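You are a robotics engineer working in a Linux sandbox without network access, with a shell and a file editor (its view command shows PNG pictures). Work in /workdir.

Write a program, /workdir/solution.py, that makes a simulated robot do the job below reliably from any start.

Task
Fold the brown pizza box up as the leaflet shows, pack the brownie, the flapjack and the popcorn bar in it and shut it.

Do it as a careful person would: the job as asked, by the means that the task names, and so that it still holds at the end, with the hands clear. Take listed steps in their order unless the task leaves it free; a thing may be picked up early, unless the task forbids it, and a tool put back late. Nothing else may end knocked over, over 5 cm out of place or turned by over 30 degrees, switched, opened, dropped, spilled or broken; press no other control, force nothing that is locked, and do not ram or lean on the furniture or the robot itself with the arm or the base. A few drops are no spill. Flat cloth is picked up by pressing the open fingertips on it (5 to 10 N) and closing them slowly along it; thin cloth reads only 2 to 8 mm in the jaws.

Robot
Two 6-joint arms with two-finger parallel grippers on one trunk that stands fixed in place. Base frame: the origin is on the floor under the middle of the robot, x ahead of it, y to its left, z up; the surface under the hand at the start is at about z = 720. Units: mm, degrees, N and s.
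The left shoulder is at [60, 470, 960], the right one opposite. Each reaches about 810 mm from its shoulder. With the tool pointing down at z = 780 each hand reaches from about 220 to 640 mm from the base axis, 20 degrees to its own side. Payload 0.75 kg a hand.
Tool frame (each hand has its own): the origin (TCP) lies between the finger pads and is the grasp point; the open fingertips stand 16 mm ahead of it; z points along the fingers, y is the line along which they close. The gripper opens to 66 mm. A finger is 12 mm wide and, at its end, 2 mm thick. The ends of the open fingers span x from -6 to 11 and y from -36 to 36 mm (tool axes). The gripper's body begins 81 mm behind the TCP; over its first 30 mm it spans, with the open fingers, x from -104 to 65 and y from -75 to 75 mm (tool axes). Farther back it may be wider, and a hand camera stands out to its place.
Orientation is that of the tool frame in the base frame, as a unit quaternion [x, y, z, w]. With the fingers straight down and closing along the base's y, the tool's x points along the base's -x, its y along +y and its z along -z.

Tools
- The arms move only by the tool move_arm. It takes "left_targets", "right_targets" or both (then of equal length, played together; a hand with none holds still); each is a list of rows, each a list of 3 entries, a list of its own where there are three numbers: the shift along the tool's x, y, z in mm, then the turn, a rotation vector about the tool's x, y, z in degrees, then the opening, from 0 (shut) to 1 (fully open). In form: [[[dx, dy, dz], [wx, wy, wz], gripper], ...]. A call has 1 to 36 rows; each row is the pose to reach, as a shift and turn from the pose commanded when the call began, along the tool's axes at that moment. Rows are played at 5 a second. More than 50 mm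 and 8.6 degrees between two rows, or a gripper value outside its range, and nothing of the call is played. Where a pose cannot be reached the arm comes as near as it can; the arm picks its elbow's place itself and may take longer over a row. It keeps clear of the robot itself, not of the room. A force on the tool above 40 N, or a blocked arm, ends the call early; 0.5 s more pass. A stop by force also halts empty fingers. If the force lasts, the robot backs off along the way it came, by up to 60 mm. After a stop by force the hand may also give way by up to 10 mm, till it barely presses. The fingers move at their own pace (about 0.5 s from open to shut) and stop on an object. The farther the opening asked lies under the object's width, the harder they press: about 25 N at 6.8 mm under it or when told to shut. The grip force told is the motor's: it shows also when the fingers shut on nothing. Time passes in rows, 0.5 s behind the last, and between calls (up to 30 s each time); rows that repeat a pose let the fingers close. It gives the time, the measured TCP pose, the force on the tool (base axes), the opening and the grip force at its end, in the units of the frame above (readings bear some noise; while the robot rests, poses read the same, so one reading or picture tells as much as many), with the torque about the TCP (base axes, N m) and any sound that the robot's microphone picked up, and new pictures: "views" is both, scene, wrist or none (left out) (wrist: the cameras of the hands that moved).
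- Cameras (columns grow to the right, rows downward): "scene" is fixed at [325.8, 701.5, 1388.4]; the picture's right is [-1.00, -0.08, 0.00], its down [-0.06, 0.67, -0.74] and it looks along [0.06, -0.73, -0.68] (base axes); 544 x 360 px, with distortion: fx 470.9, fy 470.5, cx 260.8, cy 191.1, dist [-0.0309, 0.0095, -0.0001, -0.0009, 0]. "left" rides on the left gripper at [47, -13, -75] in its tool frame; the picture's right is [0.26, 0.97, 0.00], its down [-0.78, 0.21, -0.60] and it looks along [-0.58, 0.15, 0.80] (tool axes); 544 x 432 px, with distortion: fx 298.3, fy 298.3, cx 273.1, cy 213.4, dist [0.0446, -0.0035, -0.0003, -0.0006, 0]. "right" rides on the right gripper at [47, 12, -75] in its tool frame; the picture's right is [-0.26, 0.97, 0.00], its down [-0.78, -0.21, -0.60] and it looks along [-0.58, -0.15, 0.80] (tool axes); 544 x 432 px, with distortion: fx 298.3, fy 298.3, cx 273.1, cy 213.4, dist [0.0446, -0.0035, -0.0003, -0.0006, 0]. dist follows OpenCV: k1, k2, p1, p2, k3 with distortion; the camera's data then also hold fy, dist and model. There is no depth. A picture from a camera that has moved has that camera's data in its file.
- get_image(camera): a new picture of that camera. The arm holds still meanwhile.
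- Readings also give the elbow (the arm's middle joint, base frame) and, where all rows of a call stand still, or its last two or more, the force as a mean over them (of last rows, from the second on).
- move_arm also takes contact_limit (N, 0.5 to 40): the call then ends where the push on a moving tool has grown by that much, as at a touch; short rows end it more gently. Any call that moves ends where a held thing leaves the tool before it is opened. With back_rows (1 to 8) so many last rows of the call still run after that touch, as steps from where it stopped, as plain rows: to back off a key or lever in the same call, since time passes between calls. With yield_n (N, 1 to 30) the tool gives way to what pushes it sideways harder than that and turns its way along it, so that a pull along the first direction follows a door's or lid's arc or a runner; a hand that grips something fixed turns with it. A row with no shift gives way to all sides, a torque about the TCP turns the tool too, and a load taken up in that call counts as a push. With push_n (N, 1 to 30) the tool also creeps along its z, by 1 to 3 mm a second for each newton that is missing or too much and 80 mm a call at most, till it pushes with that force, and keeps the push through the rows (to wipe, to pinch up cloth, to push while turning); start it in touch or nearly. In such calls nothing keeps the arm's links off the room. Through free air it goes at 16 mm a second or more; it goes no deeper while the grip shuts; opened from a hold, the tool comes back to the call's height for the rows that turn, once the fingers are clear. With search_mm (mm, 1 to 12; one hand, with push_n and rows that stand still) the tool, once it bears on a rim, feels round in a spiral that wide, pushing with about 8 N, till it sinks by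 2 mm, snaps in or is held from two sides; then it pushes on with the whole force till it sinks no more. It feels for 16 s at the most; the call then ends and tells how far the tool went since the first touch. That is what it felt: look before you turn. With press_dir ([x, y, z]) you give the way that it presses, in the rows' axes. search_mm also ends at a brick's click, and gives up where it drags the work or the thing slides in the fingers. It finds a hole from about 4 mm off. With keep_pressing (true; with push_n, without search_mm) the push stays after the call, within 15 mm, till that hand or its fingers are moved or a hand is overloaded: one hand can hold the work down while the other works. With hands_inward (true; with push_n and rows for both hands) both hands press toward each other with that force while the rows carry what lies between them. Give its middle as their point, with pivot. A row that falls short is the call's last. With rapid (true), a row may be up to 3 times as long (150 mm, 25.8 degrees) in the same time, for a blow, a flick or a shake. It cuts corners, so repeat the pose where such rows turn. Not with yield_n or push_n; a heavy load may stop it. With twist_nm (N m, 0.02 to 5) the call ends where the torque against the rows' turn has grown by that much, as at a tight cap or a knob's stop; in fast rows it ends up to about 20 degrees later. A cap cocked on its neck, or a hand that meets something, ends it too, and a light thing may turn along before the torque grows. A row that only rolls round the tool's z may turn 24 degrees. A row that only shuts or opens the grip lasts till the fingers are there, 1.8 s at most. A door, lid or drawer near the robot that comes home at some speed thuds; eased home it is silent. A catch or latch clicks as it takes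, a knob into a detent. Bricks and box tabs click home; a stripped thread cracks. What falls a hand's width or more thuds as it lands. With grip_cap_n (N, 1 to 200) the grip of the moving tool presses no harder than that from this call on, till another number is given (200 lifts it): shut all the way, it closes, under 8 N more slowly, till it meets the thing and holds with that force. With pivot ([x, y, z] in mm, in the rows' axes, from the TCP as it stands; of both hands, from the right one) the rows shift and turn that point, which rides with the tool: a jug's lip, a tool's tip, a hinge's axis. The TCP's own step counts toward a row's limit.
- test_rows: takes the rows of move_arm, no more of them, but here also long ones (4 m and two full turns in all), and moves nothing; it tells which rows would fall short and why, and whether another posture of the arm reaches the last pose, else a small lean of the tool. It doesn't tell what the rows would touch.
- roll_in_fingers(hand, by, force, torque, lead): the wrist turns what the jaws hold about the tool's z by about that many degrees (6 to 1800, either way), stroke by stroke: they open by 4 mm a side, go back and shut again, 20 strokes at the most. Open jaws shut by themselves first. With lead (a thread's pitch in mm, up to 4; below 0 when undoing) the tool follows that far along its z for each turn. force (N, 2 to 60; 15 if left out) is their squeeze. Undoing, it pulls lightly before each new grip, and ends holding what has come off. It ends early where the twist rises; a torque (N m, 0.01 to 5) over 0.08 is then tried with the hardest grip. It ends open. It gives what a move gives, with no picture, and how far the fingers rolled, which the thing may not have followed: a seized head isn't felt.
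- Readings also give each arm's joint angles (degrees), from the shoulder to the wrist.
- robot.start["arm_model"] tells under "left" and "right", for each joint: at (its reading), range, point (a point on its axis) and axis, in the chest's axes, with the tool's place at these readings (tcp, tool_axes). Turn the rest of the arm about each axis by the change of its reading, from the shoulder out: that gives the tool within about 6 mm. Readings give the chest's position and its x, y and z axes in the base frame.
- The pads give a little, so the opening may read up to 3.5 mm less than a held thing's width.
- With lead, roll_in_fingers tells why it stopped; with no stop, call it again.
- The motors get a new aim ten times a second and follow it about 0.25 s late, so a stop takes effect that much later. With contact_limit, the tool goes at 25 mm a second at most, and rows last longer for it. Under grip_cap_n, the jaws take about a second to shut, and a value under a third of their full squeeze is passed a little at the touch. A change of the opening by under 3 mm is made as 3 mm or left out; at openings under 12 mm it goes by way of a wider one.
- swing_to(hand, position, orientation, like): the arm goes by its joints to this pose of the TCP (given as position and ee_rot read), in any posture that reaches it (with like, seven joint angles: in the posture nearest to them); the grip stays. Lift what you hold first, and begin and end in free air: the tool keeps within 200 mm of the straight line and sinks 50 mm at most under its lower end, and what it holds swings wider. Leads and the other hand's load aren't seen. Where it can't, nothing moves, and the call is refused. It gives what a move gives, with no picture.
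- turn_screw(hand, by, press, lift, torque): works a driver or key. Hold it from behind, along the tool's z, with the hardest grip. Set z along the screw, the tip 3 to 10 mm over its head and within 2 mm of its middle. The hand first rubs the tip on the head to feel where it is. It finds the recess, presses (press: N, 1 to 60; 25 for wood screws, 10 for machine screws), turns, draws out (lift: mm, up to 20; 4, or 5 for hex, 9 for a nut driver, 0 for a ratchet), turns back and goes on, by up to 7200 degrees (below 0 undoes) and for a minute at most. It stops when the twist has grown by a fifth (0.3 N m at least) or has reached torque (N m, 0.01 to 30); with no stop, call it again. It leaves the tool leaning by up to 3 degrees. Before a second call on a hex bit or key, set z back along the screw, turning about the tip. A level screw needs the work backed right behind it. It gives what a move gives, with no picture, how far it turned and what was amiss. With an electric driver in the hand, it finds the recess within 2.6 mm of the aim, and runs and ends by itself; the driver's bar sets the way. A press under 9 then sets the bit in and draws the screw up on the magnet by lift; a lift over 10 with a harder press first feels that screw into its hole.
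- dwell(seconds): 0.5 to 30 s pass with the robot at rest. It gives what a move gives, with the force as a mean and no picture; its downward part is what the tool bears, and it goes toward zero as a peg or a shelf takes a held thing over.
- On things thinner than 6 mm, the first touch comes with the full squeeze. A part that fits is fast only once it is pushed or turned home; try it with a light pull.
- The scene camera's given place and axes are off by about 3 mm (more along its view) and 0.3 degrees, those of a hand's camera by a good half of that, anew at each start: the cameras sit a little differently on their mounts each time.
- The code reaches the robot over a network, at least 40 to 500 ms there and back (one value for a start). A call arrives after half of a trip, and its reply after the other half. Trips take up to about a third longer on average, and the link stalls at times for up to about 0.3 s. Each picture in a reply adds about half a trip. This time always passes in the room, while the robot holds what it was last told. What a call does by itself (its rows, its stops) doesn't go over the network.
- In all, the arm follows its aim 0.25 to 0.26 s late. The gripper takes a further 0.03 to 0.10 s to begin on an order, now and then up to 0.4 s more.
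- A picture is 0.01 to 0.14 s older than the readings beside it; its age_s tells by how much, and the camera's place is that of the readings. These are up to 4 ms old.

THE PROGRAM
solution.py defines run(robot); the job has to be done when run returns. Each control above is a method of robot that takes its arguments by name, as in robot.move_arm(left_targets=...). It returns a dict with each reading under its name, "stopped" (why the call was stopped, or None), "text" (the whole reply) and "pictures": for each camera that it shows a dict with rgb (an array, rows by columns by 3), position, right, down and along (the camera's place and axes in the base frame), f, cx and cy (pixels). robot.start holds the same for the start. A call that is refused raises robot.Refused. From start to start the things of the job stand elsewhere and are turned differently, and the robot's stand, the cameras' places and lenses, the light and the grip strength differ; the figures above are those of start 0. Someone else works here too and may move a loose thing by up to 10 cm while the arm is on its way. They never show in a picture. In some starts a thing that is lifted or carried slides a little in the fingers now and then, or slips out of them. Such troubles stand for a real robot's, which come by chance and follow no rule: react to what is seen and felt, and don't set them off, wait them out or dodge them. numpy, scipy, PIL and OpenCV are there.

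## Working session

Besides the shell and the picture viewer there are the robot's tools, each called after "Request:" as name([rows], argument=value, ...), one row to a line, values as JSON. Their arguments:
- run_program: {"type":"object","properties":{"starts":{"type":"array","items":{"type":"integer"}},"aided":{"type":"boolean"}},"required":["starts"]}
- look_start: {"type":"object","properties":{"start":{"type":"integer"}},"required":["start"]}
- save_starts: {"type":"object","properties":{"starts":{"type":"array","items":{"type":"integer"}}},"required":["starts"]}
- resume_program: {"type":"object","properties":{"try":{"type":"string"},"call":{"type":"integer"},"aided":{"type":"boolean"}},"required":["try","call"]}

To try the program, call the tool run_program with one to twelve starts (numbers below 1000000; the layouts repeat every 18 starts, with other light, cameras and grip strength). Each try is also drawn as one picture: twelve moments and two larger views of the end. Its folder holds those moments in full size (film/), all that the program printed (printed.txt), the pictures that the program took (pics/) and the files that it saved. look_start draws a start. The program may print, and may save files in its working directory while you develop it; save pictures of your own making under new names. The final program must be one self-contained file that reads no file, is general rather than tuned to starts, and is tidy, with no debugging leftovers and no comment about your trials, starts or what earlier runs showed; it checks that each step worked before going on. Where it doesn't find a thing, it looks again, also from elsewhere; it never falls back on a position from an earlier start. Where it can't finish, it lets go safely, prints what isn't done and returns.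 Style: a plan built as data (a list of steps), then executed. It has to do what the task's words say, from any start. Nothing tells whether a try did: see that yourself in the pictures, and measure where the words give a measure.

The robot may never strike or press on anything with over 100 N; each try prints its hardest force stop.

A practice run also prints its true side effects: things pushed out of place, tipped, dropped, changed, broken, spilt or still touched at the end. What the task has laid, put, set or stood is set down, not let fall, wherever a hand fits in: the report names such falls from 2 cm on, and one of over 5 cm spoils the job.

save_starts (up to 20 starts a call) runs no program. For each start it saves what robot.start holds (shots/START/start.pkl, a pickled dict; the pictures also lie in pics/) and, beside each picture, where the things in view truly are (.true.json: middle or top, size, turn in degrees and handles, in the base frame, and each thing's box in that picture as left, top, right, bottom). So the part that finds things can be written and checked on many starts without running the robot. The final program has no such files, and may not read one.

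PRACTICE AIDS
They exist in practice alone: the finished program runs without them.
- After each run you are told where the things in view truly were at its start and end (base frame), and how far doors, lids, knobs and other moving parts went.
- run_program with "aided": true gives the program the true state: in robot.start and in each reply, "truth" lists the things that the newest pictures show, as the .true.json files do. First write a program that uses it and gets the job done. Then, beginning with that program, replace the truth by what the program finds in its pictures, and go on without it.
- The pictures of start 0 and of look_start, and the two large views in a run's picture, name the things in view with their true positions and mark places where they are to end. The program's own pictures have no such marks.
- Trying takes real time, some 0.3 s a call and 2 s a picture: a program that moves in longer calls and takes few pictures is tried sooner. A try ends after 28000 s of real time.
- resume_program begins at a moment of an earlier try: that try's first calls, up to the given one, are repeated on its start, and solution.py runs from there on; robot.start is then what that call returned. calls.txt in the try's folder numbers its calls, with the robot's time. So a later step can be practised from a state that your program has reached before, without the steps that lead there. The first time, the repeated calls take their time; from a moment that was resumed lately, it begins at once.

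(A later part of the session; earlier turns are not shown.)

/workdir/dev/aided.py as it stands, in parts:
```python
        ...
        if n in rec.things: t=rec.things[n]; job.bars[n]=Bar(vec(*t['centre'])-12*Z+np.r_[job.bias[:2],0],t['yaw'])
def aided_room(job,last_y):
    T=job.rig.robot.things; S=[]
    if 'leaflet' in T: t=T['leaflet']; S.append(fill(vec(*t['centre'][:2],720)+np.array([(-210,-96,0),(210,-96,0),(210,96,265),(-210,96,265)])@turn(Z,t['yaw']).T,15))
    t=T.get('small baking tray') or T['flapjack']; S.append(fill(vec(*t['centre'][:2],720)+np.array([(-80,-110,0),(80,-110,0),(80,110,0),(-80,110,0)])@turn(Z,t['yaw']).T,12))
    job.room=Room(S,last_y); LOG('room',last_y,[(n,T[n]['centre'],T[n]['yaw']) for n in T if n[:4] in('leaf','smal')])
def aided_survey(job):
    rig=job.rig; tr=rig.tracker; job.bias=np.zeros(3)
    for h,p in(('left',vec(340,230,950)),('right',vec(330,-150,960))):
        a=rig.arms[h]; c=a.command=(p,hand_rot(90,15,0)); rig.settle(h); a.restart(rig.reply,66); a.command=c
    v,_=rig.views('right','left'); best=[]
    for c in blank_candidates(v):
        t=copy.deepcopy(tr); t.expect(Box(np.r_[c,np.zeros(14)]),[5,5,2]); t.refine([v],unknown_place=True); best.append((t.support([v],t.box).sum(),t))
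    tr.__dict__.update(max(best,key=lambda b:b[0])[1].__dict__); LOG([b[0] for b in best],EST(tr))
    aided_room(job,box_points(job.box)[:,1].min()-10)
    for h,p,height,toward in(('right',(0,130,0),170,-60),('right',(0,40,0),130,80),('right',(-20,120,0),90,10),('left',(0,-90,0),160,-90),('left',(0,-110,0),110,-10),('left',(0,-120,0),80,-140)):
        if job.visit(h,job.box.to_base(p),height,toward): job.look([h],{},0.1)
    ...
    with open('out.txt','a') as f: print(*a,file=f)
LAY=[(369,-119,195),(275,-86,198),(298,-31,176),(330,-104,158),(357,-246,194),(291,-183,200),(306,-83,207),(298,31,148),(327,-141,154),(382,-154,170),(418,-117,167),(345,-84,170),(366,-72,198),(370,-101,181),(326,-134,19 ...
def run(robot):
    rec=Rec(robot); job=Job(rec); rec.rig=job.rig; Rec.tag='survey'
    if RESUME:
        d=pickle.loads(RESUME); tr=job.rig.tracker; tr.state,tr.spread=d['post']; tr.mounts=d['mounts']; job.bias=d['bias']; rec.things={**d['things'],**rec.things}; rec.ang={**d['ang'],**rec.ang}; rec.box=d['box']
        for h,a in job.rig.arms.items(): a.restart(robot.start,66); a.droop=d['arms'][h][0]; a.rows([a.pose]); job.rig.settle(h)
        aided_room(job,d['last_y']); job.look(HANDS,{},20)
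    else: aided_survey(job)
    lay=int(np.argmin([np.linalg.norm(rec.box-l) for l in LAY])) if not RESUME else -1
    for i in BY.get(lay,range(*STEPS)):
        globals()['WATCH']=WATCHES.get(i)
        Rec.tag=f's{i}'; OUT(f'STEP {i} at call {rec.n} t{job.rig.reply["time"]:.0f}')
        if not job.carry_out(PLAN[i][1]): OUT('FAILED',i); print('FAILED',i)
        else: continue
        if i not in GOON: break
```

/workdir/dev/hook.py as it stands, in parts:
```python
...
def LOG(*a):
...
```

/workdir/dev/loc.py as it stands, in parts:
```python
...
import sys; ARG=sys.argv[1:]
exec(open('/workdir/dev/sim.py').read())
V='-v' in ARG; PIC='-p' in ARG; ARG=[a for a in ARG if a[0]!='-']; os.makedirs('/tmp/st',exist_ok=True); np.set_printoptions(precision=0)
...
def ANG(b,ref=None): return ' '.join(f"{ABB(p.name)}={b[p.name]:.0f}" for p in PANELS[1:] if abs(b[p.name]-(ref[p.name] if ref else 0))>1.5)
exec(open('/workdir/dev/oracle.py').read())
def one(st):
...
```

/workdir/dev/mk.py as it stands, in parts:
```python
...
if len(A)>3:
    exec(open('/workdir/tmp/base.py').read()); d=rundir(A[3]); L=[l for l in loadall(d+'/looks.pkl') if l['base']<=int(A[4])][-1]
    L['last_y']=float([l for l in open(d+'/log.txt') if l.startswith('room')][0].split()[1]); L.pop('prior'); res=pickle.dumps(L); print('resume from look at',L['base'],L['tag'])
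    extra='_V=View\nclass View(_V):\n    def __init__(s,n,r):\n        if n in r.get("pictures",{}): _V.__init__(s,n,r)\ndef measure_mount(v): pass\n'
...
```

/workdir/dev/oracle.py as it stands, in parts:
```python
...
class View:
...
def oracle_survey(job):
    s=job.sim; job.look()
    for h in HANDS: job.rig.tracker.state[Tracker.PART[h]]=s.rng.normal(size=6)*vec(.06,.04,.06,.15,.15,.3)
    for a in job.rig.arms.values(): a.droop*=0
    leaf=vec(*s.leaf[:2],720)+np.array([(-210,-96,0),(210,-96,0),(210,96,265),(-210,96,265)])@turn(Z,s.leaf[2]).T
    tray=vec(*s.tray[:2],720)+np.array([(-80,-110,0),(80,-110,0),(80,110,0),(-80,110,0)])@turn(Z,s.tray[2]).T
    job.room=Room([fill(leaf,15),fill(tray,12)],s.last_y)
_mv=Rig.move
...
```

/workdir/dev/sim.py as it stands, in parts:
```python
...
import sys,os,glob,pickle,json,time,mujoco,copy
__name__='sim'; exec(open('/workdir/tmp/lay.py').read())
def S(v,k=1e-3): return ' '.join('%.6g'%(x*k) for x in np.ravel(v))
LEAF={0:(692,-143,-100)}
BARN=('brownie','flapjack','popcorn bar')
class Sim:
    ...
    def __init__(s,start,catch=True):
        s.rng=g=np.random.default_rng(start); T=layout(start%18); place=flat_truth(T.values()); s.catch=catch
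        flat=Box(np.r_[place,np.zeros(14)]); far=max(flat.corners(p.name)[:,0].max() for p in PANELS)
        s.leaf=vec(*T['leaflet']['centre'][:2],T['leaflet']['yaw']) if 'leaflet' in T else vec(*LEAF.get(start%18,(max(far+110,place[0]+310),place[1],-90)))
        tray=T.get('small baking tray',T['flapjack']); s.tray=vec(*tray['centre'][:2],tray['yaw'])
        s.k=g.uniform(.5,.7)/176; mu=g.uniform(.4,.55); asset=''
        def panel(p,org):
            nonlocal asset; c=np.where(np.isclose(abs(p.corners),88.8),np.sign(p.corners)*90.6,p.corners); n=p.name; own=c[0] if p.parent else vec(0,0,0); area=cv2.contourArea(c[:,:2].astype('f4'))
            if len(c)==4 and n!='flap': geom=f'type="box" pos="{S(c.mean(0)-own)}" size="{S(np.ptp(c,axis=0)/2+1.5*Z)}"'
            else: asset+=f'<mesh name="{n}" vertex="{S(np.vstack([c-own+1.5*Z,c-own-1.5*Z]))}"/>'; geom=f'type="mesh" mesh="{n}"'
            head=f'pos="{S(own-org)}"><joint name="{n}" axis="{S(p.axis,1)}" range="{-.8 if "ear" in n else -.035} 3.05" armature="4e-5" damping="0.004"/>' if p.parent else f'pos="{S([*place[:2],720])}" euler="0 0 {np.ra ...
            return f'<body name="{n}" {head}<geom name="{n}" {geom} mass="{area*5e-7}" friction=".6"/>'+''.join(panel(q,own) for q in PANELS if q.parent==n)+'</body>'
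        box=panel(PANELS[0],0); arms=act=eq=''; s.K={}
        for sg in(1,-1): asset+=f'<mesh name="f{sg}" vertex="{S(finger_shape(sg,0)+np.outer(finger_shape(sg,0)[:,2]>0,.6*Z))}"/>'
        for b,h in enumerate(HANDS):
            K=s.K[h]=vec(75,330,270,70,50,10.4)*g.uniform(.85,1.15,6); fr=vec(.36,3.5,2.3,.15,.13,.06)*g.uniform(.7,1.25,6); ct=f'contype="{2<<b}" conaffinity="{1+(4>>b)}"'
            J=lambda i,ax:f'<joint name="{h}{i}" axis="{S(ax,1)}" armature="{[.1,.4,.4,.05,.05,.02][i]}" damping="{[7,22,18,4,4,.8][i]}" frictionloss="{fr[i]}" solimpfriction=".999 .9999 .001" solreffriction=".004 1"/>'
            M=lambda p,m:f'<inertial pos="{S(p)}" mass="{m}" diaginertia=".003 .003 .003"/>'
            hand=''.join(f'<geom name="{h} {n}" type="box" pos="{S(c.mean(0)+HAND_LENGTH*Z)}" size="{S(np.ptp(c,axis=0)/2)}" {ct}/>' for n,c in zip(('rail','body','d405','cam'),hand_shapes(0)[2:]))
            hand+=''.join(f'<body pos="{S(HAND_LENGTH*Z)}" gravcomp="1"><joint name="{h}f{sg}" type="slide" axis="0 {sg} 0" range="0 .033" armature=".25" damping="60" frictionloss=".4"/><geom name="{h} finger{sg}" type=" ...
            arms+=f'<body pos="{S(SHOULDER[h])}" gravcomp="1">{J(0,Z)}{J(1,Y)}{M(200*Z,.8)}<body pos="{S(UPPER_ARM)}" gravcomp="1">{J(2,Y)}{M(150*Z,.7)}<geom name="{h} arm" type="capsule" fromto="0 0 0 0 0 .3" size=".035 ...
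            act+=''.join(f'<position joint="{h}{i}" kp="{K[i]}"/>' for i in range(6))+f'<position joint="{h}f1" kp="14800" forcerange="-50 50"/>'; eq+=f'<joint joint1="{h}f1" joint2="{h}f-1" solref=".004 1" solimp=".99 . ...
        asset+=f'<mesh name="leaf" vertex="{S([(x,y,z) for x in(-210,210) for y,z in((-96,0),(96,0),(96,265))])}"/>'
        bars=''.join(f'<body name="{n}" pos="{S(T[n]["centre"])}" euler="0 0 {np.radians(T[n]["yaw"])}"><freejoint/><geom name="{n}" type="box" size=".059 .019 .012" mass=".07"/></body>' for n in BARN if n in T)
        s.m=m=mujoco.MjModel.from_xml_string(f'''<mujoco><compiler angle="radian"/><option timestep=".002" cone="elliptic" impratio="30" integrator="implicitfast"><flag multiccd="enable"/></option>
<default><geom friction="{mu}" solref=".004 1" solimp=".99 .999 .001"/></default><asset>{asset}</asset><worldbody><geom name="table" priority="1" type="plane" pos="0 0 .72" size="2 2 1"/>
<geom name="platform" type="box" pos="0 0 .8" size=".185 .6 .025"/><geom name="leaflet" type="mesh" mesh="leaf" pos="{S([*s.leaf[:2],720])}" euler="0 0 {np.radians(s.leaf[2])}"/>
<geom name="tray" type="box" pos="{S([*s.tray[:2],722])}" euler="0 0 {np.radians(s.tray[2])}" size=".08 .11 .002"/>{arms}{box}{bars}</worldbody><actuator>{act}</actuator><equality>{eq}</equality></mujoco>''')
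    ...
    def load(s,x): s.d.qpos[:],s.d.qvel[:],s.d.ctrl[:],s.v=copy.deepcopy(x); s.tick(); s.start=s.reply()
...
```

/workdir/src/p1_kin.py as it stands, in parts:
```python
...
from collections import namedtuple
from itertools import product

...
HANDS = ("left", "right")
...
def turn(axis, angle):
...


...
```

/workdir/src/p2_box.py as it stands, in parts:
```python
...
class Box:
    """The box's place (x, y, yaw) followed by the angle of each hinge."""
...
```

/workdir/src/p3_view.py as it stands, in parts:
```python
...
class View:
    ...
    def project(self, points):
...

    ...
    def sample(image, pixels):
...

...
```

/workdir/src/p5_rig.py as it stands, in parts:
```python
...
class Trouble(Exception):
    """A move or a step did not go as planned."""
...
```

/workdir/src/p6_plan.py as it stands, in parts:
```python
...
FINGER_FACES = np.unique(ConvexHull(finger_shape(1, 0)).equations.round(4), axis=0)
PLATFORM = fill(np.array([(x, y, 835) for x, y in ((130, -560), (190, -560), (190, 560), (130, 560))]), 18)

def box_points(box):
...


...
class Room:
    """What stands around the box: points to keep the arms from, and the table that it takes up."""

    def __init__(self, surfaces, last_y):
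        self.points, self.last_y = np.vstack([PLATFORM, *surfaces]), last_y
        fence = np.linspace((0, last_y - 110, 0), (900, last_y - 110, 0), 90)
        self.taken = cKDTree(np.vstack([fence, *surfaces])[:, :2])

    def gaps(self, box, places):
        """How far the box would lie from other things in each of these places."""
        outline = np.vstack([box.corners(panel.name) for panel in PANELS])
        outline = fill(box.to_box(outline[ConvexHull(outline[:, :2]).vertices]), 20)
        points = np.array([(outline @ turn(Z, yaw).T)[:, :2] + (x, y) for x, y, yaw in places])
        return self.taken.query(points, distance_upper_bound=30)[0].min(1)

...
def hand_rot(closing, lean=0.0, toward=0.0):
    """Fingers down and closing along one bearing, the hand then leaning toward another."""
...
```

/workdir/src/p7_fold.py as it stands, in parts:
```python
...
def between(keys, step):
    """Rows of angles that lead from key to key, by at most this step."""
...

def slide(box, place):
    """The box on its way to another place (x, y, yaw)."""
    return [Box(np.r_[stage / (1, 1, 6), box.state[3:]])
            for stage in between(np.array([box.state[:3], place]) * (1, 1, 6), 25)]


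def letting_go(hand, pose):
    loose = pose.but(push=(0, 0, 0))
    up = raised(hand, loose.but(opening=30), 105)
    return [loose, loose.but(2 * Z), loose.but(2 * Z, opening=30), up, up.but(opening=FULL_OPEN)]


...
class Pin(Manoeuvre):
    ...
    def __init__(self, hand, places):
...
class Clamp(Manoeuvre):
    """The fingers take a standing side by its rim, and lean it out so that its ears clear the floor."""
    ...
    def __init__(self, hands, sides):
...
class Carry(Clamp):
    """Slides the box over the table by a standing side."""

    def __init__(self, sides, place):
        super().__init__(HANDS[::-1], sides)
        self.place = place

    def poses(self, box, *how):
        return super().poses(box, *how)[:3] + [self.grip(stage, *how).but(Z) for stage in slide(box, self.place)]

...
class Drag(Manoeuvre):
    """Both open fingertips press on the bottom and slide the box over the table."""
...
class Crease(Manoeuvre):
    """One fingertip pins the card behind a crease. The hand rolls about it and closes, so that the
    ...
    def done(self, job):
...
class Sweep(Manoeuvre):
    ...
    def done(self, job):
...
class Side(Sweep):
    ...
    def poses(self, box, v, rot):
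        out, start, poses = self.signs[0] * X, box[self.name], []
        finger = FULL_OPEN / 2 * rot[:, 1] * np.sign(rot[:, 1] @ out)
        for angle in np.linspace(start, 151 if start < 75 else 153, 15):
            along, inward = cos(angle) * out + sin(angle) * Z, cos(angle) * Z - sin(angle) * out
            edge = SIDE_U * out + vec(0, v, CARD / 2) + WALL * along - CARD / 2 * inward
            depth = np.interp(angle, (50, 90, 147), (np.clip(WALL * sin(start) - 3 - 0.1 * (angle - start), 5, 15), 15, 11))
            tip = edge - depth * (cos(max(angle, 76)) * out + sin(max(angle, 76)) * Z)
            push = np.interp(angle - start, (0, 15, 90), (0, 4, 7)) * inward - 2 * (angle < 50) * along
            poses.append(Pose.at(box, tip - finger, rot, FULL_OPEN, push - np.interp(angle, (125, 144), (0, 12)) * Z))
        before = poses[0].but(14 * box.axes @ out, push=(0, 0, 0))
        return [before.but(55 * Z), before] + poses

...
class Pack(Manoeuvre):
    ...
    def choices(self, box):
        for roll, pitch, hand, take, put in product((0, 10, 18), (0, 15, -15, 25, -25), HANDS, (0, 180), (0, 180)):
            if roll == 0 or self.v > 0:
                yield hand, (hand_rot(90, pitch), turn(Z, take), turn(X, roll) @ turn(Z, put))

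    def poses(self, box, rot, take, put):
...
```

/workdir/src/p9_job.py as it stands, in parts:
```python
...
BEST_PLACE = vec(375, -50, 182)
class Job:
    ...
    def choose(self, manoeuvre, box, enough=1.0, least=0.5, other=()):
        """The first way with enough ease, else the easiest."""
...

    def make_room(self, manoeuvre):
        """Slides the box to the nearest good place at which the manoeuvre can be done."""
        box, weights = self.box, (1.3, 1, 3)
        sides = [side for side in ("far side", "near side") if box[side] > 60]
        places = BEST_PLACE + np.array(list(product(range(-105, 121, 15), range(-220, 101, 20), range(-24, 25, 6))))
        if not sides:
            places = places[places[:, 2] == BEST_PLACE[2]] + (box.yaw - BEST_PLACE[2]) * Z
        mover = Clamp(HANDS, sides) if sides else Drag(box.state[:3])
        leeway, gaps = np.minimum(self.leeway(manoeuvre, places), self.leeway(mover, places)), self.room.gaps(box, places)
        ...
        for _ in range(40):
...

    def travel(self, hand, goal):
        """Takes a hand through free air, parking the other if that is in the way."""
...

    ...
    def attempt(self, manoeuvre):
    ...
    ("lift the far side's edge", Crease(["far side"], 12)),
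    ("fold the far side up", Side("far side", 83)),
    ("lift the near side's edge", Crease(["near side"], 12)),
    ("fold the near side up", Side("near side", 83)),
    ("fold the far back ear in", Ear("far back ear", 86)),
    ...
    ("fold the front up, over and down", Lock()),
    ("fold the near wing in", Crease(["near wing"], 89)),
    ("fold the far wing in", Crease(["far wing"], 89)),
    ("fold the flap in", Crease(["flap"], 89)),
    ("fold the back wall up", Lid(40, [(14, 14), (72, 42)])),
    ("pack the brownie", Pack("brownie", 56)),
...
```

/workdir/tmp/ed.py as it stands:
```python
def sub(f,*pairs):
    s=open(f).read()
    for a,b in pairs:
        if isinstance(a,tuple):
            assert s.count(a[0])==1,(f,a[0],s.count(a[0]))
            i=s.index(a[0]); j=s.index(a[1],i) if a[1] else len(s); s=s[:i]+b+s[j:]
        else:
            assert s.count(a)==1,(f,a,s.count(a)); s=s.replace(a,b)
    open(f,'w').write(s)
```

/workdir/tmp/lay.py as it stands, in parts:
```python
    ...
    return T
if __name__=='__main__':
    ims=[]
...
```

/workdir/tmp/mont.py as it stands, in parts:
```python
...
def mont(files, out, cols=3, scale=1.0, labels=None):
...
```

View /workdir/tmp/a.png

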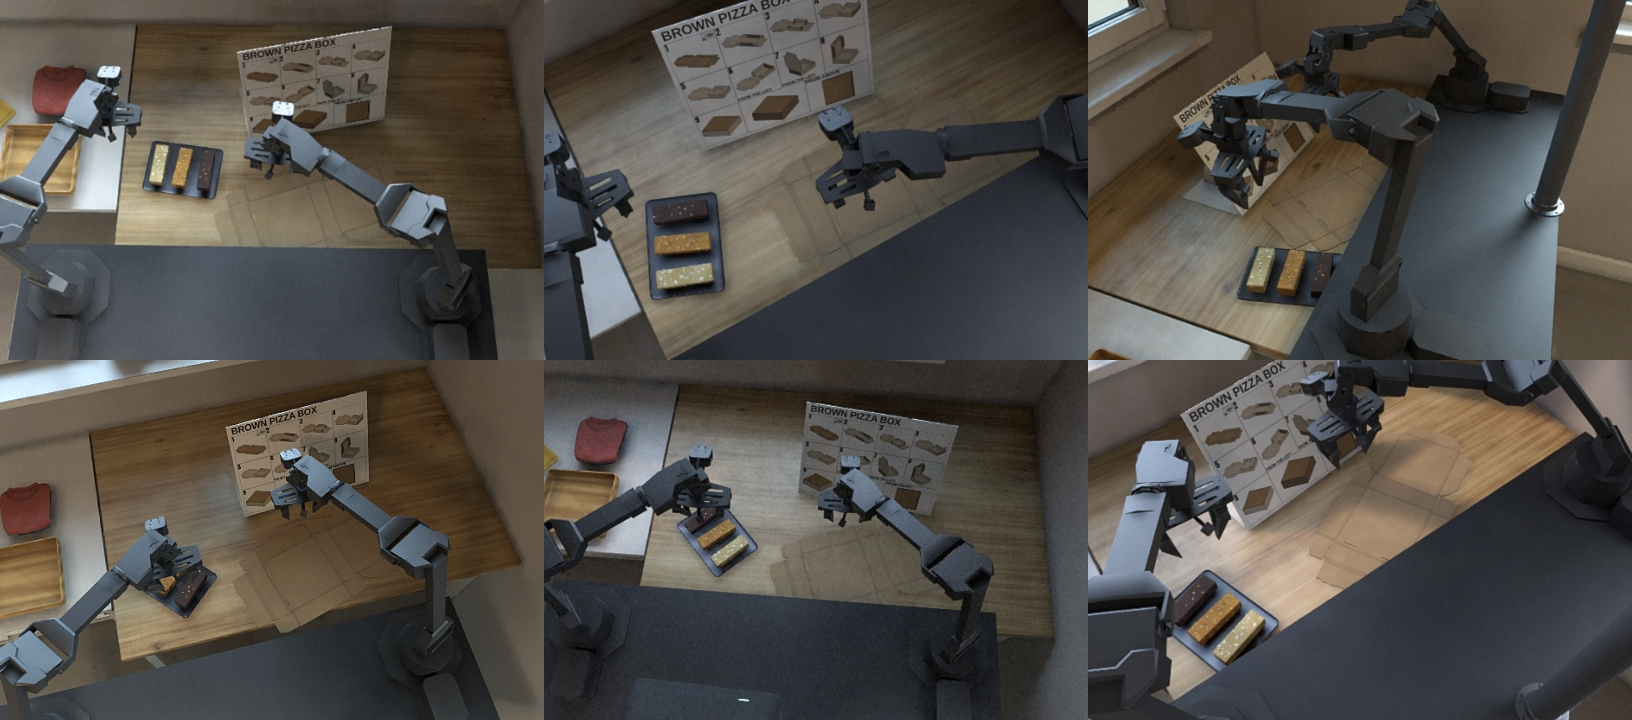

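```bash
cd /workdir && cat src/p3_view.py && cat > tmp/top.py <<'EOF'
exec(open('/workdir/tmp/lay.py').read().split("if __name__")[0])
def topview(v,z=720,x0=100,x1=900,y0=-750,y1=600,step=3.4):
    xs,ys=np.arange(x1,x0,-step),np.arange(y1,y0,-step); P=np.stack(np.broadcast_arrays(xs[:,None],ys[None],z),-1); px=v.pixels(P.reshape(-1,3)).reshape(len(xs),len(ys),2).astype('f4')
    im=cv2.remap((255*(v.rgb[...,::-1]/255)**.7).astype('uint8'),px[...,0],px[...,1],1)
    for x in range(200,900,100): cv2.line(im,(0,int((x1-x)/step)),(8,int((x1-x)/step)),(0,0,255)); cv2.putText(im,str(x),(10,int((x1-x)/step)+3),0,.3,(0,0,255))
    for y in range(-600,600,200): cv2.putText(im,'|'+str(y),(int((y1-y)/step),len(xs)-2),0,.3,(0,0,255))
    return im
EOF
```

```text
# ----------------------------------------------------------------- pictures

TIP = vec(3.5, 0, 16.7)


def block(xs, ys, zs):
    return np.array([(x, y, z) for x in xs for y in ys for z in zs], float)


def finger_shape(sign, opening):
    sections = (((-1.5, 9), (0, 2), 16), ((-24, 21), (5, 27), -38), ((-30, 21), (5, 27), -72))
    return np.vstack([block(xs, [sign * (opening / 2 + y) for y in ys], [z]) for xs, ys, z in sections])


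def hand_shapes(opening):
    """Convex pieces of a hand in its tool frame, the two fingers first."""
    return [finger_shape(1, opening), finger_shape(-1, opening), block((-40, 24), (-76, 76), (-72, -100)),
            block((-50, 22), (-26, 26), (-100, -215)), block((-112, -45), (-24, 24), (-92, -145)),
            block((20, 66), (-24, 24), (-68, -98))]


class View:
    """One picture with its camera's place, and how strongly lines show in it."""

    def __init__(self, name, reply):
        picture = reply["pictures"][name]
        self.name, self.rgb = name, np.asarray(picture["rgb"], np.uint8)
        self.lens = np.array([[picture["f"], 0, picture["cx"]],
                              [0, picture.get("fy", picture["f"]), picture["cy"]], [0, 0, 1]])
        self.distortion = np.array(picture.get("dist", np.zeros(5)), float)
        self.eye = np.array(picture["position"], float)
        self.axes = spin(rotvec(np.column_stack([picture[key] for key in ("right", "down", "along")])))
        self.joints = {hand: read_joints(reply, hand) for hand in HANDS}
        self.opening = {hand: reply[hand + "_grip_width"] for hand in HANDS}
        pos, rot = forward(name, self.joints[name]) if name in HANDS else (np.zeros(3), np.eye(3))
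        self.mount = (self.eye - pos) @ rot, rot.T @ self.axes
        self.clear = np.ones(self.rgb.shape[:2], np.uint8)
        self.filter()

    def filter(self):
        red, green, blue = np.log(self.rgb.astype(np.float32) + 8).transpose(2, 0, 1)
        light = (red + green + blue) / 3
        slopes = []
        for channel, blur, least in ((light, 1.1, 2e-3), (green - blue, 1.6, 7e-4), (red - green, 1.6, 5e-4)):
            down, across = np.gradient(cv2.GaussianBlur(channel, (0, 0), blur))
            noise = max(1.5 * min(np.median(abs(across)), np.median(abs(down))), least)
            slopes.append((across / noise, down / noise))
        self.slopes = [np.dstack(part).astype(np.float32) for part in zip(*slopes)]
        self.bends = []
        for blur in (1.6, 3.2):
            down, across = np.gradient(cv2.GaussianBlur(light, (0, 0), blur))
            bend = np.dstack([np.gradient(across, axis=1), np.gradient(across, axis=0), np.gradient(down, axis=0)])
            self.bends.append((bend * blur ** 2 / 0.003).astype(np.float32))

    def project(self, points):
        local = (points - self.eye) @ self.axes
        x, y = np.moveaxis(local[..., :2] / np.maximum(local[..., 2:], 1.0), -1, 0)
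        k1, k2, p1, p2 = self.distortion[:4]
        r = np.minimum(x * x + y * y, 2.5)
        gain = 1 + k1 * r + k2 * r * r + np.clip(2 * (p1 * y + p2 * x), -0.01, 0.01)
        return np.stack([x * gain + p2 * r, y * gain + p1 * r], -1) * self.lens.diagonal()[:2] + self.lens[:2, 2]

    def cover(self, shapes):
        """Marks the pixels as unusable that these convex shapes may hide."""
        self.clear[:] = 1
        for shape in shapes:
            depth = (shape - self.eye) @ self.axes[:, 2] - 8
            ahead = depth > 0
            cuts = [a + (b - a) * da / (da - db) for a, da in zip(shape[ahead], depth[ahead])
                    for b, db in zip(shape[~ahead], depth[~ahead])]
            if ahead.any():
                pixels = np.clip(self.project(np.array([*shape[ahead], *cuts])), -2e4, 2e4)
                cv2.fillConvexPoly(self.clear, cv2.convexHull(pixels.astype(np.int32)), 0)
        self.clear = cv2.erode(self.clear, np.ones((11, 11), np.uint8), borderValue=0)

    @staticmethod
    def sample(image, pixels):
        flat = pixels.reshape(-1, 2).astype(np.float32)
        grid = np.resize(flat, (len(flat) // 512 + 1, 512, 2))
        values = cv2.remap(image, grid, None, cv2.INTER_LINEAR).reshape(-1, *image.shape[2:])
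        return values[:len(flat)].reshape(pixels.shape[:-1] + image.shape[2:])

    def strength(self, pixels, dark):
        """How far strokes (..., rim, sample, 2) stand out of the noise; nan where they are covered."""
        along = pixels[..., 0, -1, :] - pixels[..., 0, 0, :]
        ny, nx = np.moveaxis(unit(along) * (1, -1), -1, 0)
        across, down = (self.sample(slope, pixels).mean(-2) for slope in self.slopes)
        step = np.linalg.norm(across * nx[..., None, None] + down * ny[..., None, None], axis=-1)
        fine, coarse = (self.sample(bend, pixels[..., 0, :, :]).mean(-2) for bend in self.bends)
        share = np.clip(np.linalg.norm(along, axis=-1) / 12 - 0.7, 0, 1)[..., None]
        valley = ((fine + share * (coarse - fine)) * np.stack([nx * nx, 2 * nx * ny, ny * ny], -1)).sum(-1)
        usable = self.sample(self.clear, pixels[..., 0, ::4, :]).all(-1)
        return np.where(usable, np.where(dark, np.maximum(valley, 0), np.sqrt(step).mean(-1) ** 2), np.nan)

    def offsets(self, pixels, dark, reach):
        """For each stroke its normal, the way along that to the line in the picture, and a weight."""
        normal = stroke_normals(pixels)
        ways = np.linspace(-1, 1, 41) * np.maximum(2.5 * reach, 4)[:, None]
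        shifted = pixels[:, None] + (ways[..., None] * normal[:, None])[:, :, None, None]
        level = self.strength(shifted, dark[:, None])
        before, here, after = level[:, :-2], level[:, 1:-1], level[:, 2:]
        merit = np.where((here >= before) & (here > after), conviction(here) * here ** 0.25, 0)
        best = (merit * np.exp(-0.5 * (ways[:, 1:-1] / np.maximum(1.3 * reach, 2)[:, None]) ** 2)).argmax(1)
        rows = np.arange(len(best))
        a, b, c = before[rows, best], here[rows, best], after[rows, best]
        way = ways[rows, best + 1] + (ways[:, 1] - ways[:, 0]) * 0.5 * (a - c) / (a - 2 * b + c - 1e-9)
        found = merit[rows, best] > 0
        return normal, np.where(found, way, 0), np.where(found, conviction(b), 0)

    def peaks(self, pixels, dark):
        """From 0 to 1: how surely a line lies right on each stroke."""
        ways = vec(-5, -3.5, 3.5, 5, -1, 0, 1)[:, None] * stroke_normals(pixels)[:, None]
        level = np.nan_to_num(self.strength(pixels[:, None] + ways[:, :, None, None], dark[:, None]))
        return conviction(np.maximum(level[:, 4:].max(1) - 0.5 * level[:, :4].mean(1), 0))


def stroke_normals(pixels):
    return unit(pixels[:, 0, -1] - pixels[:, 0, 0])[:, ::-1] * (-1, 1)


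def conviction(strength):
    return strength ** 3 / (strength ** 3 + 2.5 ** 3)
```

```bash
cd /workdir && sed -i 's/v.pixels(/v.project(/' tmp/top.py && python3 - <<'EOF'
exec(open('/workdir/tmp/top.py').read())
ims=[]
L=(0,3,4,8,9,10,11,12,13,14,16,17)
for i in L:
    r=pickle.load(open(f'shots/{i}/start.pkl','rb')); ims.append(topview(View('scene',r)))
mont(ims,'tmp/a.png',4,1,list(map(str,L)))
EOF
```

```text
(no output)
```

View /workdir/tmp/a.png

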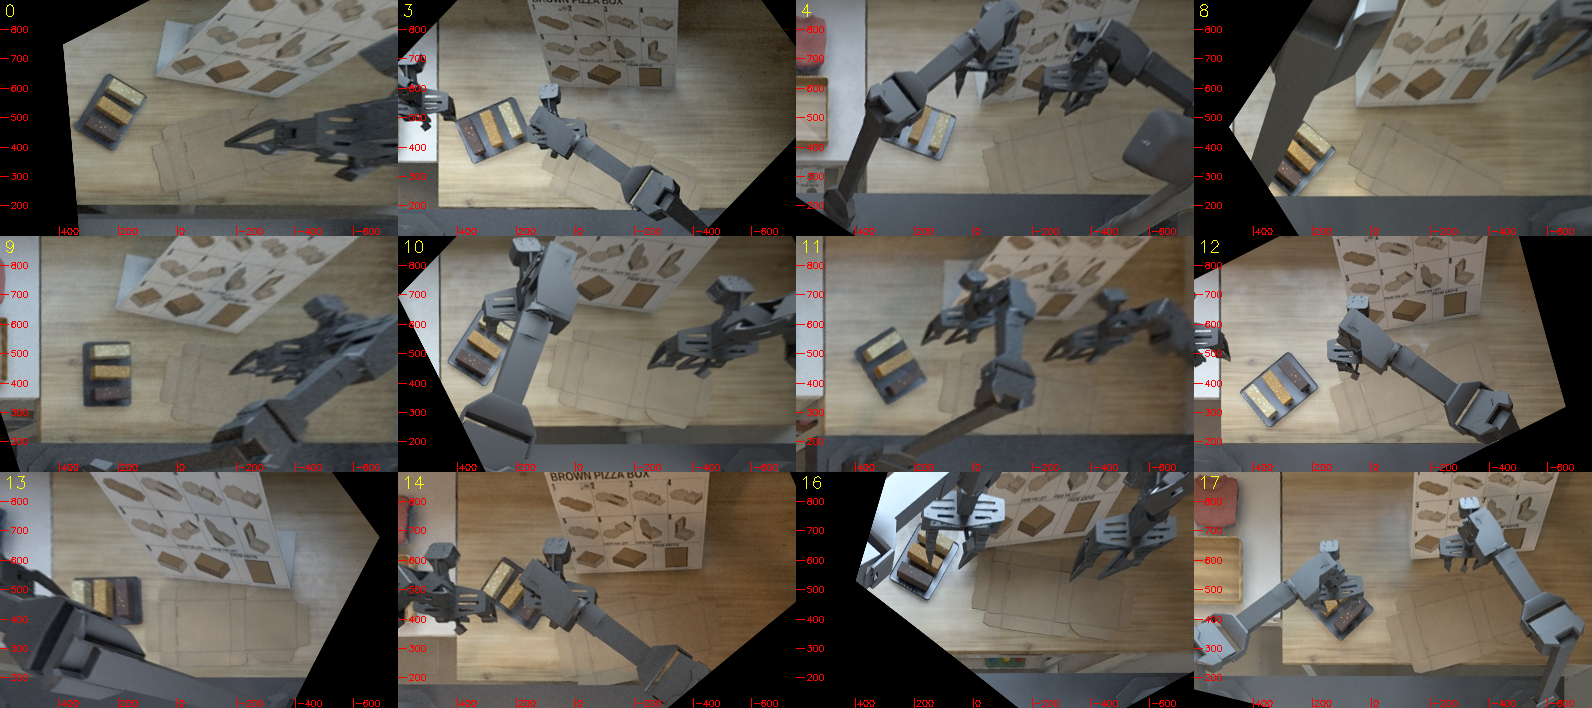

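```bash
cd /workdir && python3 - <<'EOF'
exec(open('/workdir/tmp/top.py').read())
ims=[]
L=(1,2,5,6,7,15)
for i in L:
    r=pickle.load(open(f'shots/{i}/start.pkl','rb')); ims.append(topview(View('scene',r),x0=150,x1=700,y0=-550,y1=500,step=2))
mont(ims,'tmp/a.png',3,1,list(map(str,L)))
# platform edge
xs,zs=np.arange(165,205,1.),np.arange(795,850,1.); S=np.zeros((len(xs),len(zs)))
for i in range(18):
    v=View('scene',pickle.load(open(f'shots/{i}/start.pkl','rb'))); c=np.log(v.rgb.astype('f4')+8); ch=cv2.GaussianBlur(c[...,0]-c[...,2],(0,0),.8)
    P=np.stack(np.broadcast_arrays(xs[:,None,None],np.linspace(-300,300,60)[None,None],zs[None,:,None]),-1)
    d=v.sample(ch,v.project(P+1.5*X))-v.sample(ch,v.project(P-1.5*X)); s=np.maximum(d.mean(-1),0); 
    if v.eye[0]<180: S+=s/s.max()
    print(i,v.eye.round(),[xs[s[:,k].argmax()] for k in(20,38)],end='; ')
k=np.unravel_index(S.argmax(),S.shape); print(xs[k[0]],zs[k[1]],S.max())
EOF
```

```text
0 [ 326.  702. 1388.] [np.float64(182.0), np.float64(186.0)]; 1 [ -64.  -19. 2098.] [np.float64(176.0), np.float64(173.0)]; 2 [ 127.  210. 1781.] [np.float64(179.0), np.float64(178.0)]; 3 [  44. -331. 2091.] [np.float64(181.0), np.float64(179.0)]; 4 [-563.  558. 2143.] [np.float64(187.0), np.float64(177.0)]; 5 [-155. -122. 2113.] [np.float64(183.0), np.float64(178.0)]; 6 [-181.  398. 1668.] [np.float64(196.0), np.float64(188.0)]; 7 [ -79.  978. 1573.] [np.float64(190.0), np.float64(184.0)]; 8 [-100.  546. 1427.] [np.float64(188.0), np.float64(179.0)]; 9 [  -2. 1205. 1872.] [np.float64(181.0), np.float64(178.0)]; 10 [ 144.  523. 1586.] [np.float64(189.0), np.float64(188.0)]; 11 [-316. 1492. 2267.] [np.float64(189.0), np.float64(183.0)]; 12 [  36. -131. 1781.] [np.float64(180.0), np.float64(177.0)]; 13 [  58. -677. 1496.] [np.float64(184.0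), np.float64(181.0)]; 14 [ 123. -319. 1750.] [np.float64(173.0), np.float64(172.0)]; 15 [-540.  604. 1538.] [np.float64(204.0), np.float64(187.0)]; 16 [ -52.  312. 1458.] [np.float64(183.0), np.float64(177.0)]; 17 [ -92.  -14. 2084.] [np.float64(188.0), np.float64(184.0)]; 177.0 841.0 11.075302563607693
```

View /workdir/tmp/a.png

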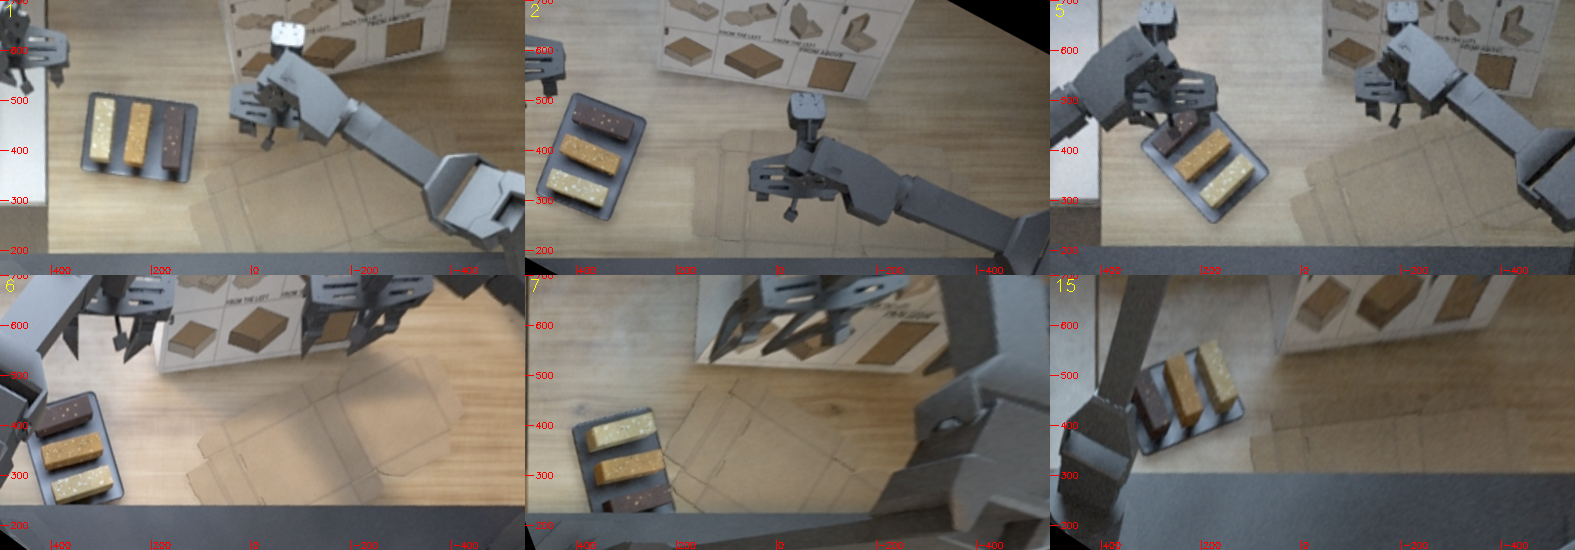

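```bash
cd /workdir
cat > /tmp/e.py <<'EOF'
exec(open('tmp/ed.py').read())
sub('dev/sim.py',("LEAF={0:(692,-143,-100)}","LEAF={0:(692,-143,-100),1:(647,-164,-80.5),2:(612,20,-98),3:(691,-131,-91),4:(650,-235,-85),9:(691,-17,-102),10:(742,-149,-98),12:(693,-146,-80),13:(610,-179,-96),14:(645,-212,-88),16:(738,-227,-88)}"),("((-96,0),(96,0),(96,265))","((-86,0),(96,0),(96,265))"))
sub('dev/oracle.py',("(-210,-96,0),(210,-96,0)","(-210,-86,0),(210,-86,0)"),("s.last_y)","s.flat)"))
sub('dev/sim.py',("flat=Box(np.r_[place,np.zeros(14)]);","flat=s.flat=Box(np.r_[place,np.zeros(14)]);"))
sub('dev/aided.py',("(-210,-96,0),(210,-96,0)","(-210,-86,0),(210,-86,0)"),("def aided_room(job,last_y)","def aided_room(job,flat)"),("Room(S,last_y); LOG('room',last_y,","Room(S,flat); LOG('room',*flat.state[:3],"),("aided_room(job,box_points(job.box)[:,1].min()-10)","aided_room(job,job.box)"),("aided_room(job,d['last_y'])","aided_room(job,Box(np.r_[d['flat'],np.zeros(14)]))"),
("    if 'leaflet' in T: t=T['leaflet']; S.append(","    t=LEAF[int(np.argmin([np.linalg.norm(flat.state[:3]-l) for l in LAY]))]; t=T.get('leaflet',dict(centre=t,yaw=t[2])); S.append("),
("LAY=[(369","LEAF={0:(692,-143,-100),1:(647,-164,-80.5),2:(612,20,-98),3:(691,-131,-91),4:(650,-235,-85),5:(620,-257,-96),6:(609,-11,-82),7:(596,-35,-93),8:(632,-166,-88),9:(691,-17,-102),10:(742,-149,-98),11:(704,-103,-92),12:(693,-146,-80),13:(610,-179,-96),14:(645,-212,-88),15:(649,-148,-82),16:(738,-227,-88),17:(707,-334,-86)}\nLAY=[(369"))
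sub('dev/mk.py',("L['last_y']=float([l for l in open(d+'/log.txt') if l.startswith('room')][0].split()[1])","L['flat']=list(map(float,[l for l in open(d+'/log.txt') if l.startswith('room')][0].split()[1:4]))"))
sub('src/p6_plan.py',("(x, y, 835) for x, y in ((130, -560), (190, -560), (190, 560), (130, 560))","(x, y, 833) for x, y in ((130, -560), (181, -560), (181, 560), (130, 560))"),
(("    def __init__(self, surfaces, last_y):","    def gaps"),'''    def __init__(self, surfaces, blank):
        """The table is trusted only a little beyond where the blank lay on it."""
        self.points, self.last_y = np.vstack([PLATFORM, *surfaces]), box_points(blank)[:, 1].min() - 10
        self.least_x = np.clip(335, blank.origin[0] - 90, blank.origin[0] - 20)
        fence = np.linspace((0, self.last_y - 110, 0), (900, self.last_y - 110, 0), 90)
        self.taken = cKDTree(np.vstack([fence, *surfaces])[:, :2])

'''))
sub('src/p7_fold.py',(('def slide(','def letting_go'),'''def slide(box, stops):
    """The box on its way from place (x, y, yaw) to place."""
    return [Box(np.r_[stage / (1, 1, 6), box.state[3:]])
            for stage in between(np.array([box.state[:3], *stops]) * (1, 1, 6), 22)]


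'''),
('''sides, place):
        super().__init__(HANDS[::-1], sides)
        self.place = place''','''sides, stops):
        super().__init__(HANDS[::-1], sides)
        self.stops = stops'''),
('''place):
        self.place = place''','''stops):
        self.stops = stops'''))
s=open('src/p7_fold.py').read().replace('self.place)','self.stops)'); open('src/p7_fold.py','w').write(s)
sub('src/p9_job.py',(("    def make_room","    def travel"),'''    def places_for(self, manoeuvre, sides):
        """Places of the box at which the manoeuvre may be possible, the most promising first."""
        box, weights = self.box, (1.3, 1, 3)
        yaws = range(152, 213, 6) if sides else [box.yaw]
        places = np.array(list(product(np.arange(self.room.least_x, 500, 12), range(-270, 51, 20), yaws)))
        leeway = np.minimum(self.leeway(manoeuvre, places),
                            self.leeway(Clamp(HANDS, sides) if sides else Drag([]), places))
        gaps = self.room.gaps(box, places)
        costs = (np.linalg.norm((places - BEST_PLACE) * weights, axis=1) + 12 * np.maximum(12 - leeway, 0)
                 + 0.2 * np.linalg.norm((places - box.state[:3]) * weights, axis=1) + 6 * np.maximum(25 - gaps, 0))
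        costs[(leeway < 4) | (gaps < 10)] = np.inf
        while costs.min() < np.inf:
            best = costs.argmin()
            yield places[best]
            costs += np.maximum(45 - np.linalg.norm((places - places[best]) * weights, axis=1), 0)
            costs[best] = np.inf

    def mover_to(self, place, sides):
        """The manoeuvre that slides the box there past other things, or None."""
        box = self.box
        least_gap = min(self.room.gaps(box, [box.state[:3]])[0] - 3, 8)
        for bow in ((0, 0, 0), (0, -25, 0), (-25, 0, 0), (-35, -50, 0)):
            stops = [(box.state[:3] + place) / 2 + bow, place]
            mover = Carry(sides, stops) if sides else Drag(stops)
            if (self.room.gaps(box, [stage.state[:3] for stage in slide(box, stops)]).min() > least_gap
                    and self.choose(mover, box)):
                return mover
        return None

    def make_room(self, manoeuvre):
        """Slides the box to a good place at which the manoeuvre can be done."""
        sides, best, ease = [side for side in ("far side", "near side") if self.box[side] > 60], None, 0.6
        for place in islice(self.places_for(manoeuvre, sides), 60):
            mover = self.mover_to(place, sides)
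            way = mover and self.choose(manoeuvre, slide(self.box, [place])[-1], 0.9, ease)
            if way:
                best, ease = mover, way.ease
                if ease >= 0.9:
                    break
        if best is None:
            raise Trouble("there is no room for it")
        self.attempt(best)

'''))
sub('src/p1_kin.py',("from itertools import product","from itertools import islice, product"))
sub('src/p9_job.py',('"far side", 83','"far side", 81'),('"near side", 83','"near side", 81'))
EOF
python3 /tmp/e.py && export OMP_NUM_THREADS=1 && time python3 dev/loc.py '[1,2,4,7,16,17,6,13]' 0 18 | sed -E 's/(NW|FW|flap)=[0-9]*, //g' | cut -c1-600
```

```text
1: 1159s (126) FS=20, FS=83, FS=85, -, NS=19, NS=82, -, FBE=95, -, NBE=94, FFE=82, NFE=79, -, top=3 inner=8, inner=15, -, front=90 top=90 inner=90 NS=90 NFE=90 FS=90 FFE=90, -, -, lid=16, -, !a move was cut short (force), !a move was cut short (force), -, -, !a move was cut short (force), !a move was cut short (force), back=27 lid=20, [([ 2., 53., 15.]), ([-120., -247.,   16.]), ([-146., -312.,   16.])], [([ 2., 53., 15.]), ([ 0.,  6., 15.]), ([-146., -312.,   16.])], [([ 2., 53., 15.]), ([ 0.,  9., 15.]), ([  0., -41.,  15.])], !a move was cut short (force), !there is no room for it, FAILED 1
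2: 1040s (99) FS=19, FS=82, -, NS=20, NS=82, -, FBE=97, NBE=94, FFE=88, NFE=85, top=2 inner=3, -, inner=9, inner=11, front=90 top=90 inner=90 NS=90 NFE=90 FS=90 FFE=90, -, -, NW=29 HIT['leaflet/back:1'], NW=65 HIT['leaflet/back:5'], NW=95 HIT['leaflet/back:3'], - HIT['leaflet/back:1'], lid=17, back=23 lid=23, [([ 1., 56., 15.]), ([  38., -320.,   16.]), ([ 107., -333.,   16.])], [([ 1., 57., 15.]), ([ 2.,  7., 15.]), ([ 107., -333.,   16.])], [([ 1., 57., 15.]), ([ 2.,  9., 15.]), ([  1., -41.,  15.])], -, back=90 lid=91
4: 1148s (131) FS=17, drag[ 361. -182.  194.], FS=82, -, NS=18, NS=82, -, FBE=96, -, NBE=97, -, FFE=85, NFE=70, NFE=86, top=5 inner=6, inner=9, -, !a move was cut short (force), front=90 top=90 inner=90 NS=90 NFE=90 FS=90 FFE=90, -, NW=29 HIT['leaflet/far wing:5'], NW=66 HIT['leaflet/far wing:5'], NW=95 HIT['leaflet/far wing:4'], - HIT['leaflet/far wing:1'], FW=56 HIT['platform/right rail:18'], -, flap=96 HIT['tray/front:4'], lid=18 HIT['tray/front:3'], back=24 lid=23 HIT['tray/front:2'], [([ 1., 56., 15.]), ([ -60., -206.,   16.]), ([ -53., -136.,   16.])], [([ 1., 56., 15.]), ([ 0.,  7., 15.
7: 819s (92) FS=19, FS=83, FS=85, -, NS=17, NS=82, FBE=96, NBE=92, FFE=88, NFE=82, inner=10, inner=15, front=90 top=90 inner=90 NS=90 NFE=90 FS=90 FFE=90, -, NW=29 HIT['leaflet/far wing:7'], NW=66 HIT['leaflet/far wing:5'], NW=96 HIT['leaflet/far wing:4'], !a move was cut short (force), -, lid=17, back=26 lid=21, !there is no room for it, FAILED 14
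16: 1239s (136) drag[ 440. -140.  175.], FS=18, FS=82, NS=5, -, NS=17, NS=81 NFE=-21 HIT['left rail/near front ear:9'], NS=84, -, FBE=96, NBE=96, FFE=82, NFE=86, -, -, -, -, -, -, -, -, -, -, -, inner=4, -, inner=14, -, front=90 top=90 inner=90 NS=90 NFE=90 FS=90 FFE=90, -, -, -, -, - HIT['leaflet/far wing:18'], NW=66 HIT['leaflet/far wing:6'], -, lid=17, back=22 lid=24, [([ 2., 53., 15.]), ([-202., -171.,   16.]), ([-264., -139.,   16.])], !there is no room for it, FAILED 15
17: 1041s (138) FS=18, drag[ 348. -221.  197.], FS=81, -, NS=18, !a move was cut short (force), NS=83, FBE=92, -, NBE=95, -, FFE=85, -, NFE=80, top=2 inner=8, inner=13, -, front=90 top=90 inner=90 NS=90 NFE=90 FS=90 FFE=90, NW=30 HIT['leaflet/far wing:8'], NW=66 HIT['leaflet/far wing:7'], NW=95 HIT['leaflet/far wing:5'], FW=25 HIT['leaflet/far wing:2'], -, -, lid=17, back=24 lid=24 HIT['tray/front:14'], [([-2., 54., 15.]), ([ -47., -229.,   16.]), ([ -82., -289.,   16.])], [([-3., 56., 15.]), ([-2.,  3., 15.]), ([ -82., -290.,   16.])], [([-3., 56., 15.]), ([-2.,  9., 15.]), ([ -2., -43.,  15.
6: 1192s (117) FS=19, FS=80 FFE=-21 HIT['left rail/far front ear:6'], FS=83 HIT['left rail/far front ear:6'], -, NS=8, -, NS=17, NS=82 FFE=-19, NS=84, FBE=94, NBE=89, FFE=86, NFE=88, -, inner=4, inner=6, -, -, -, inner=10, -, front=90 top=90 inner=90 NS=90 NFE=90 FS=90 FFE=90, -, -, NW=29 HIT['leaflet/far wing:7'], NW=66 HIT['leaflet/far wing:3'], NW=96 HIT['leaflet/far wing:4'], -, lid=16, back=22 lid=24, [([ 3., 54., 15.]), ([ 105., -322.,   16.]), ([ 168., -291.,   16.])], [([ 3., 56., 15.]), ([ 1.,  7., 15.]), ([ 168., -292.,   16.])], [([ 3., 56., 15.]), ([ 1., 12., 15.]), ([ -2., -39.,  
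13: 1019s (98) FS=19, FS=82, -, NS=20, NS=82, -, FBE=95, -, NBE=96, -, FFE=82, NFE=84, -, top=4 inner=8, inner=14, -, front=90 top=90 inner=90 NS=90 NFE=90 FS=90 FFE=90, -, NW=28 HIT['leaflet/far wing:3'], NW=65 HIT['leaflet/far wing:3'], NW=96 HIT['leaflet/far wing:2'], - HIT['leaflet/far wing:2'], flap=66 HIT['tray/front:5'], flap=96 HIT['tray/front:5'], lid=17, back=25 lid=22 HIT['tray/front:12'], [([ 3., 56., 15.]), ([ -51., -219.,   16.]), ([ -34., -287.,   16.])], [([ 3., 56., 15.]), ([-0.,  7., 15.]), ([ -34., -287.,   16.])], [([ 3., 56., 15.]), ([-0.,  7., 15.]), ([ -1., -41.,  15.])]
real	7m53.119s
user	15m30.547s
sys	0m0.309s
```

```bash
cd /workdir && cat > /tmp/e.py <<'EOF'
exec(open('tmp/ed.py').read())
sub('dev/sim.py',('pos="0 0 .8" size=".185 .6 .025"','pos="0 0 .823" size=".18 .6 .01"'))
sub('src/p9_job.py',('''    ("fold the near wing in", Crease(["near wing"], 89)),
    ("fold the far wing in", Crease(["far wing"], 89)),
''','''    ("fold the far wing in", Crease(["far wing"], 89)),
    ("fold the near wing in", Crease(["near wing"], 89)),
'''),('"far side", 81','"far side", 83'),('"near side", 81','"near side", 83'))
sub('src/p7_fold.py',('''        for roll, pitch, hand, take, put in product((0, 10, 18), (0, 15, -15, 25, -25), HANDS, (0, 180), (0, 180)):
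            if roll == 0 or self.v > 0:
                yield hand, (hand_rot(90, pitch), turn(Z, take), turn(X, roll) @ turn(Z, put))
''','''        for slant, roll, pitch, hand, take, put in product((0, 12, -12, 22, -22), (0, 10, 18), (0, 15, -15, 25, -25),
                                                           HANDS, (0, 180), (0, 180)):
            if roll == 0 or self.v > 0:
                yield hand, (hand_rot(90, pitch), turn(X, slant) @ turn(Z, take), turn(X, roll) @ turn(Z, put))
'''),('151 if start < 75 else 153','150 if start < 75 else 153'))
EOF
python3 /tmp/e.py && X="WATCHES={9:(6,'wrist'),13:(12,'wrist'),17:(12,'wrist')}; Lock.tries=4; Crease.tries=10; Lid.tries=5; GOON=range(9,18); BY={0:range(10),10:range(10),11:list(range(10))+[13,17]}" python3 dev/mk.py aided 0 18
```

```text
(no output)
```

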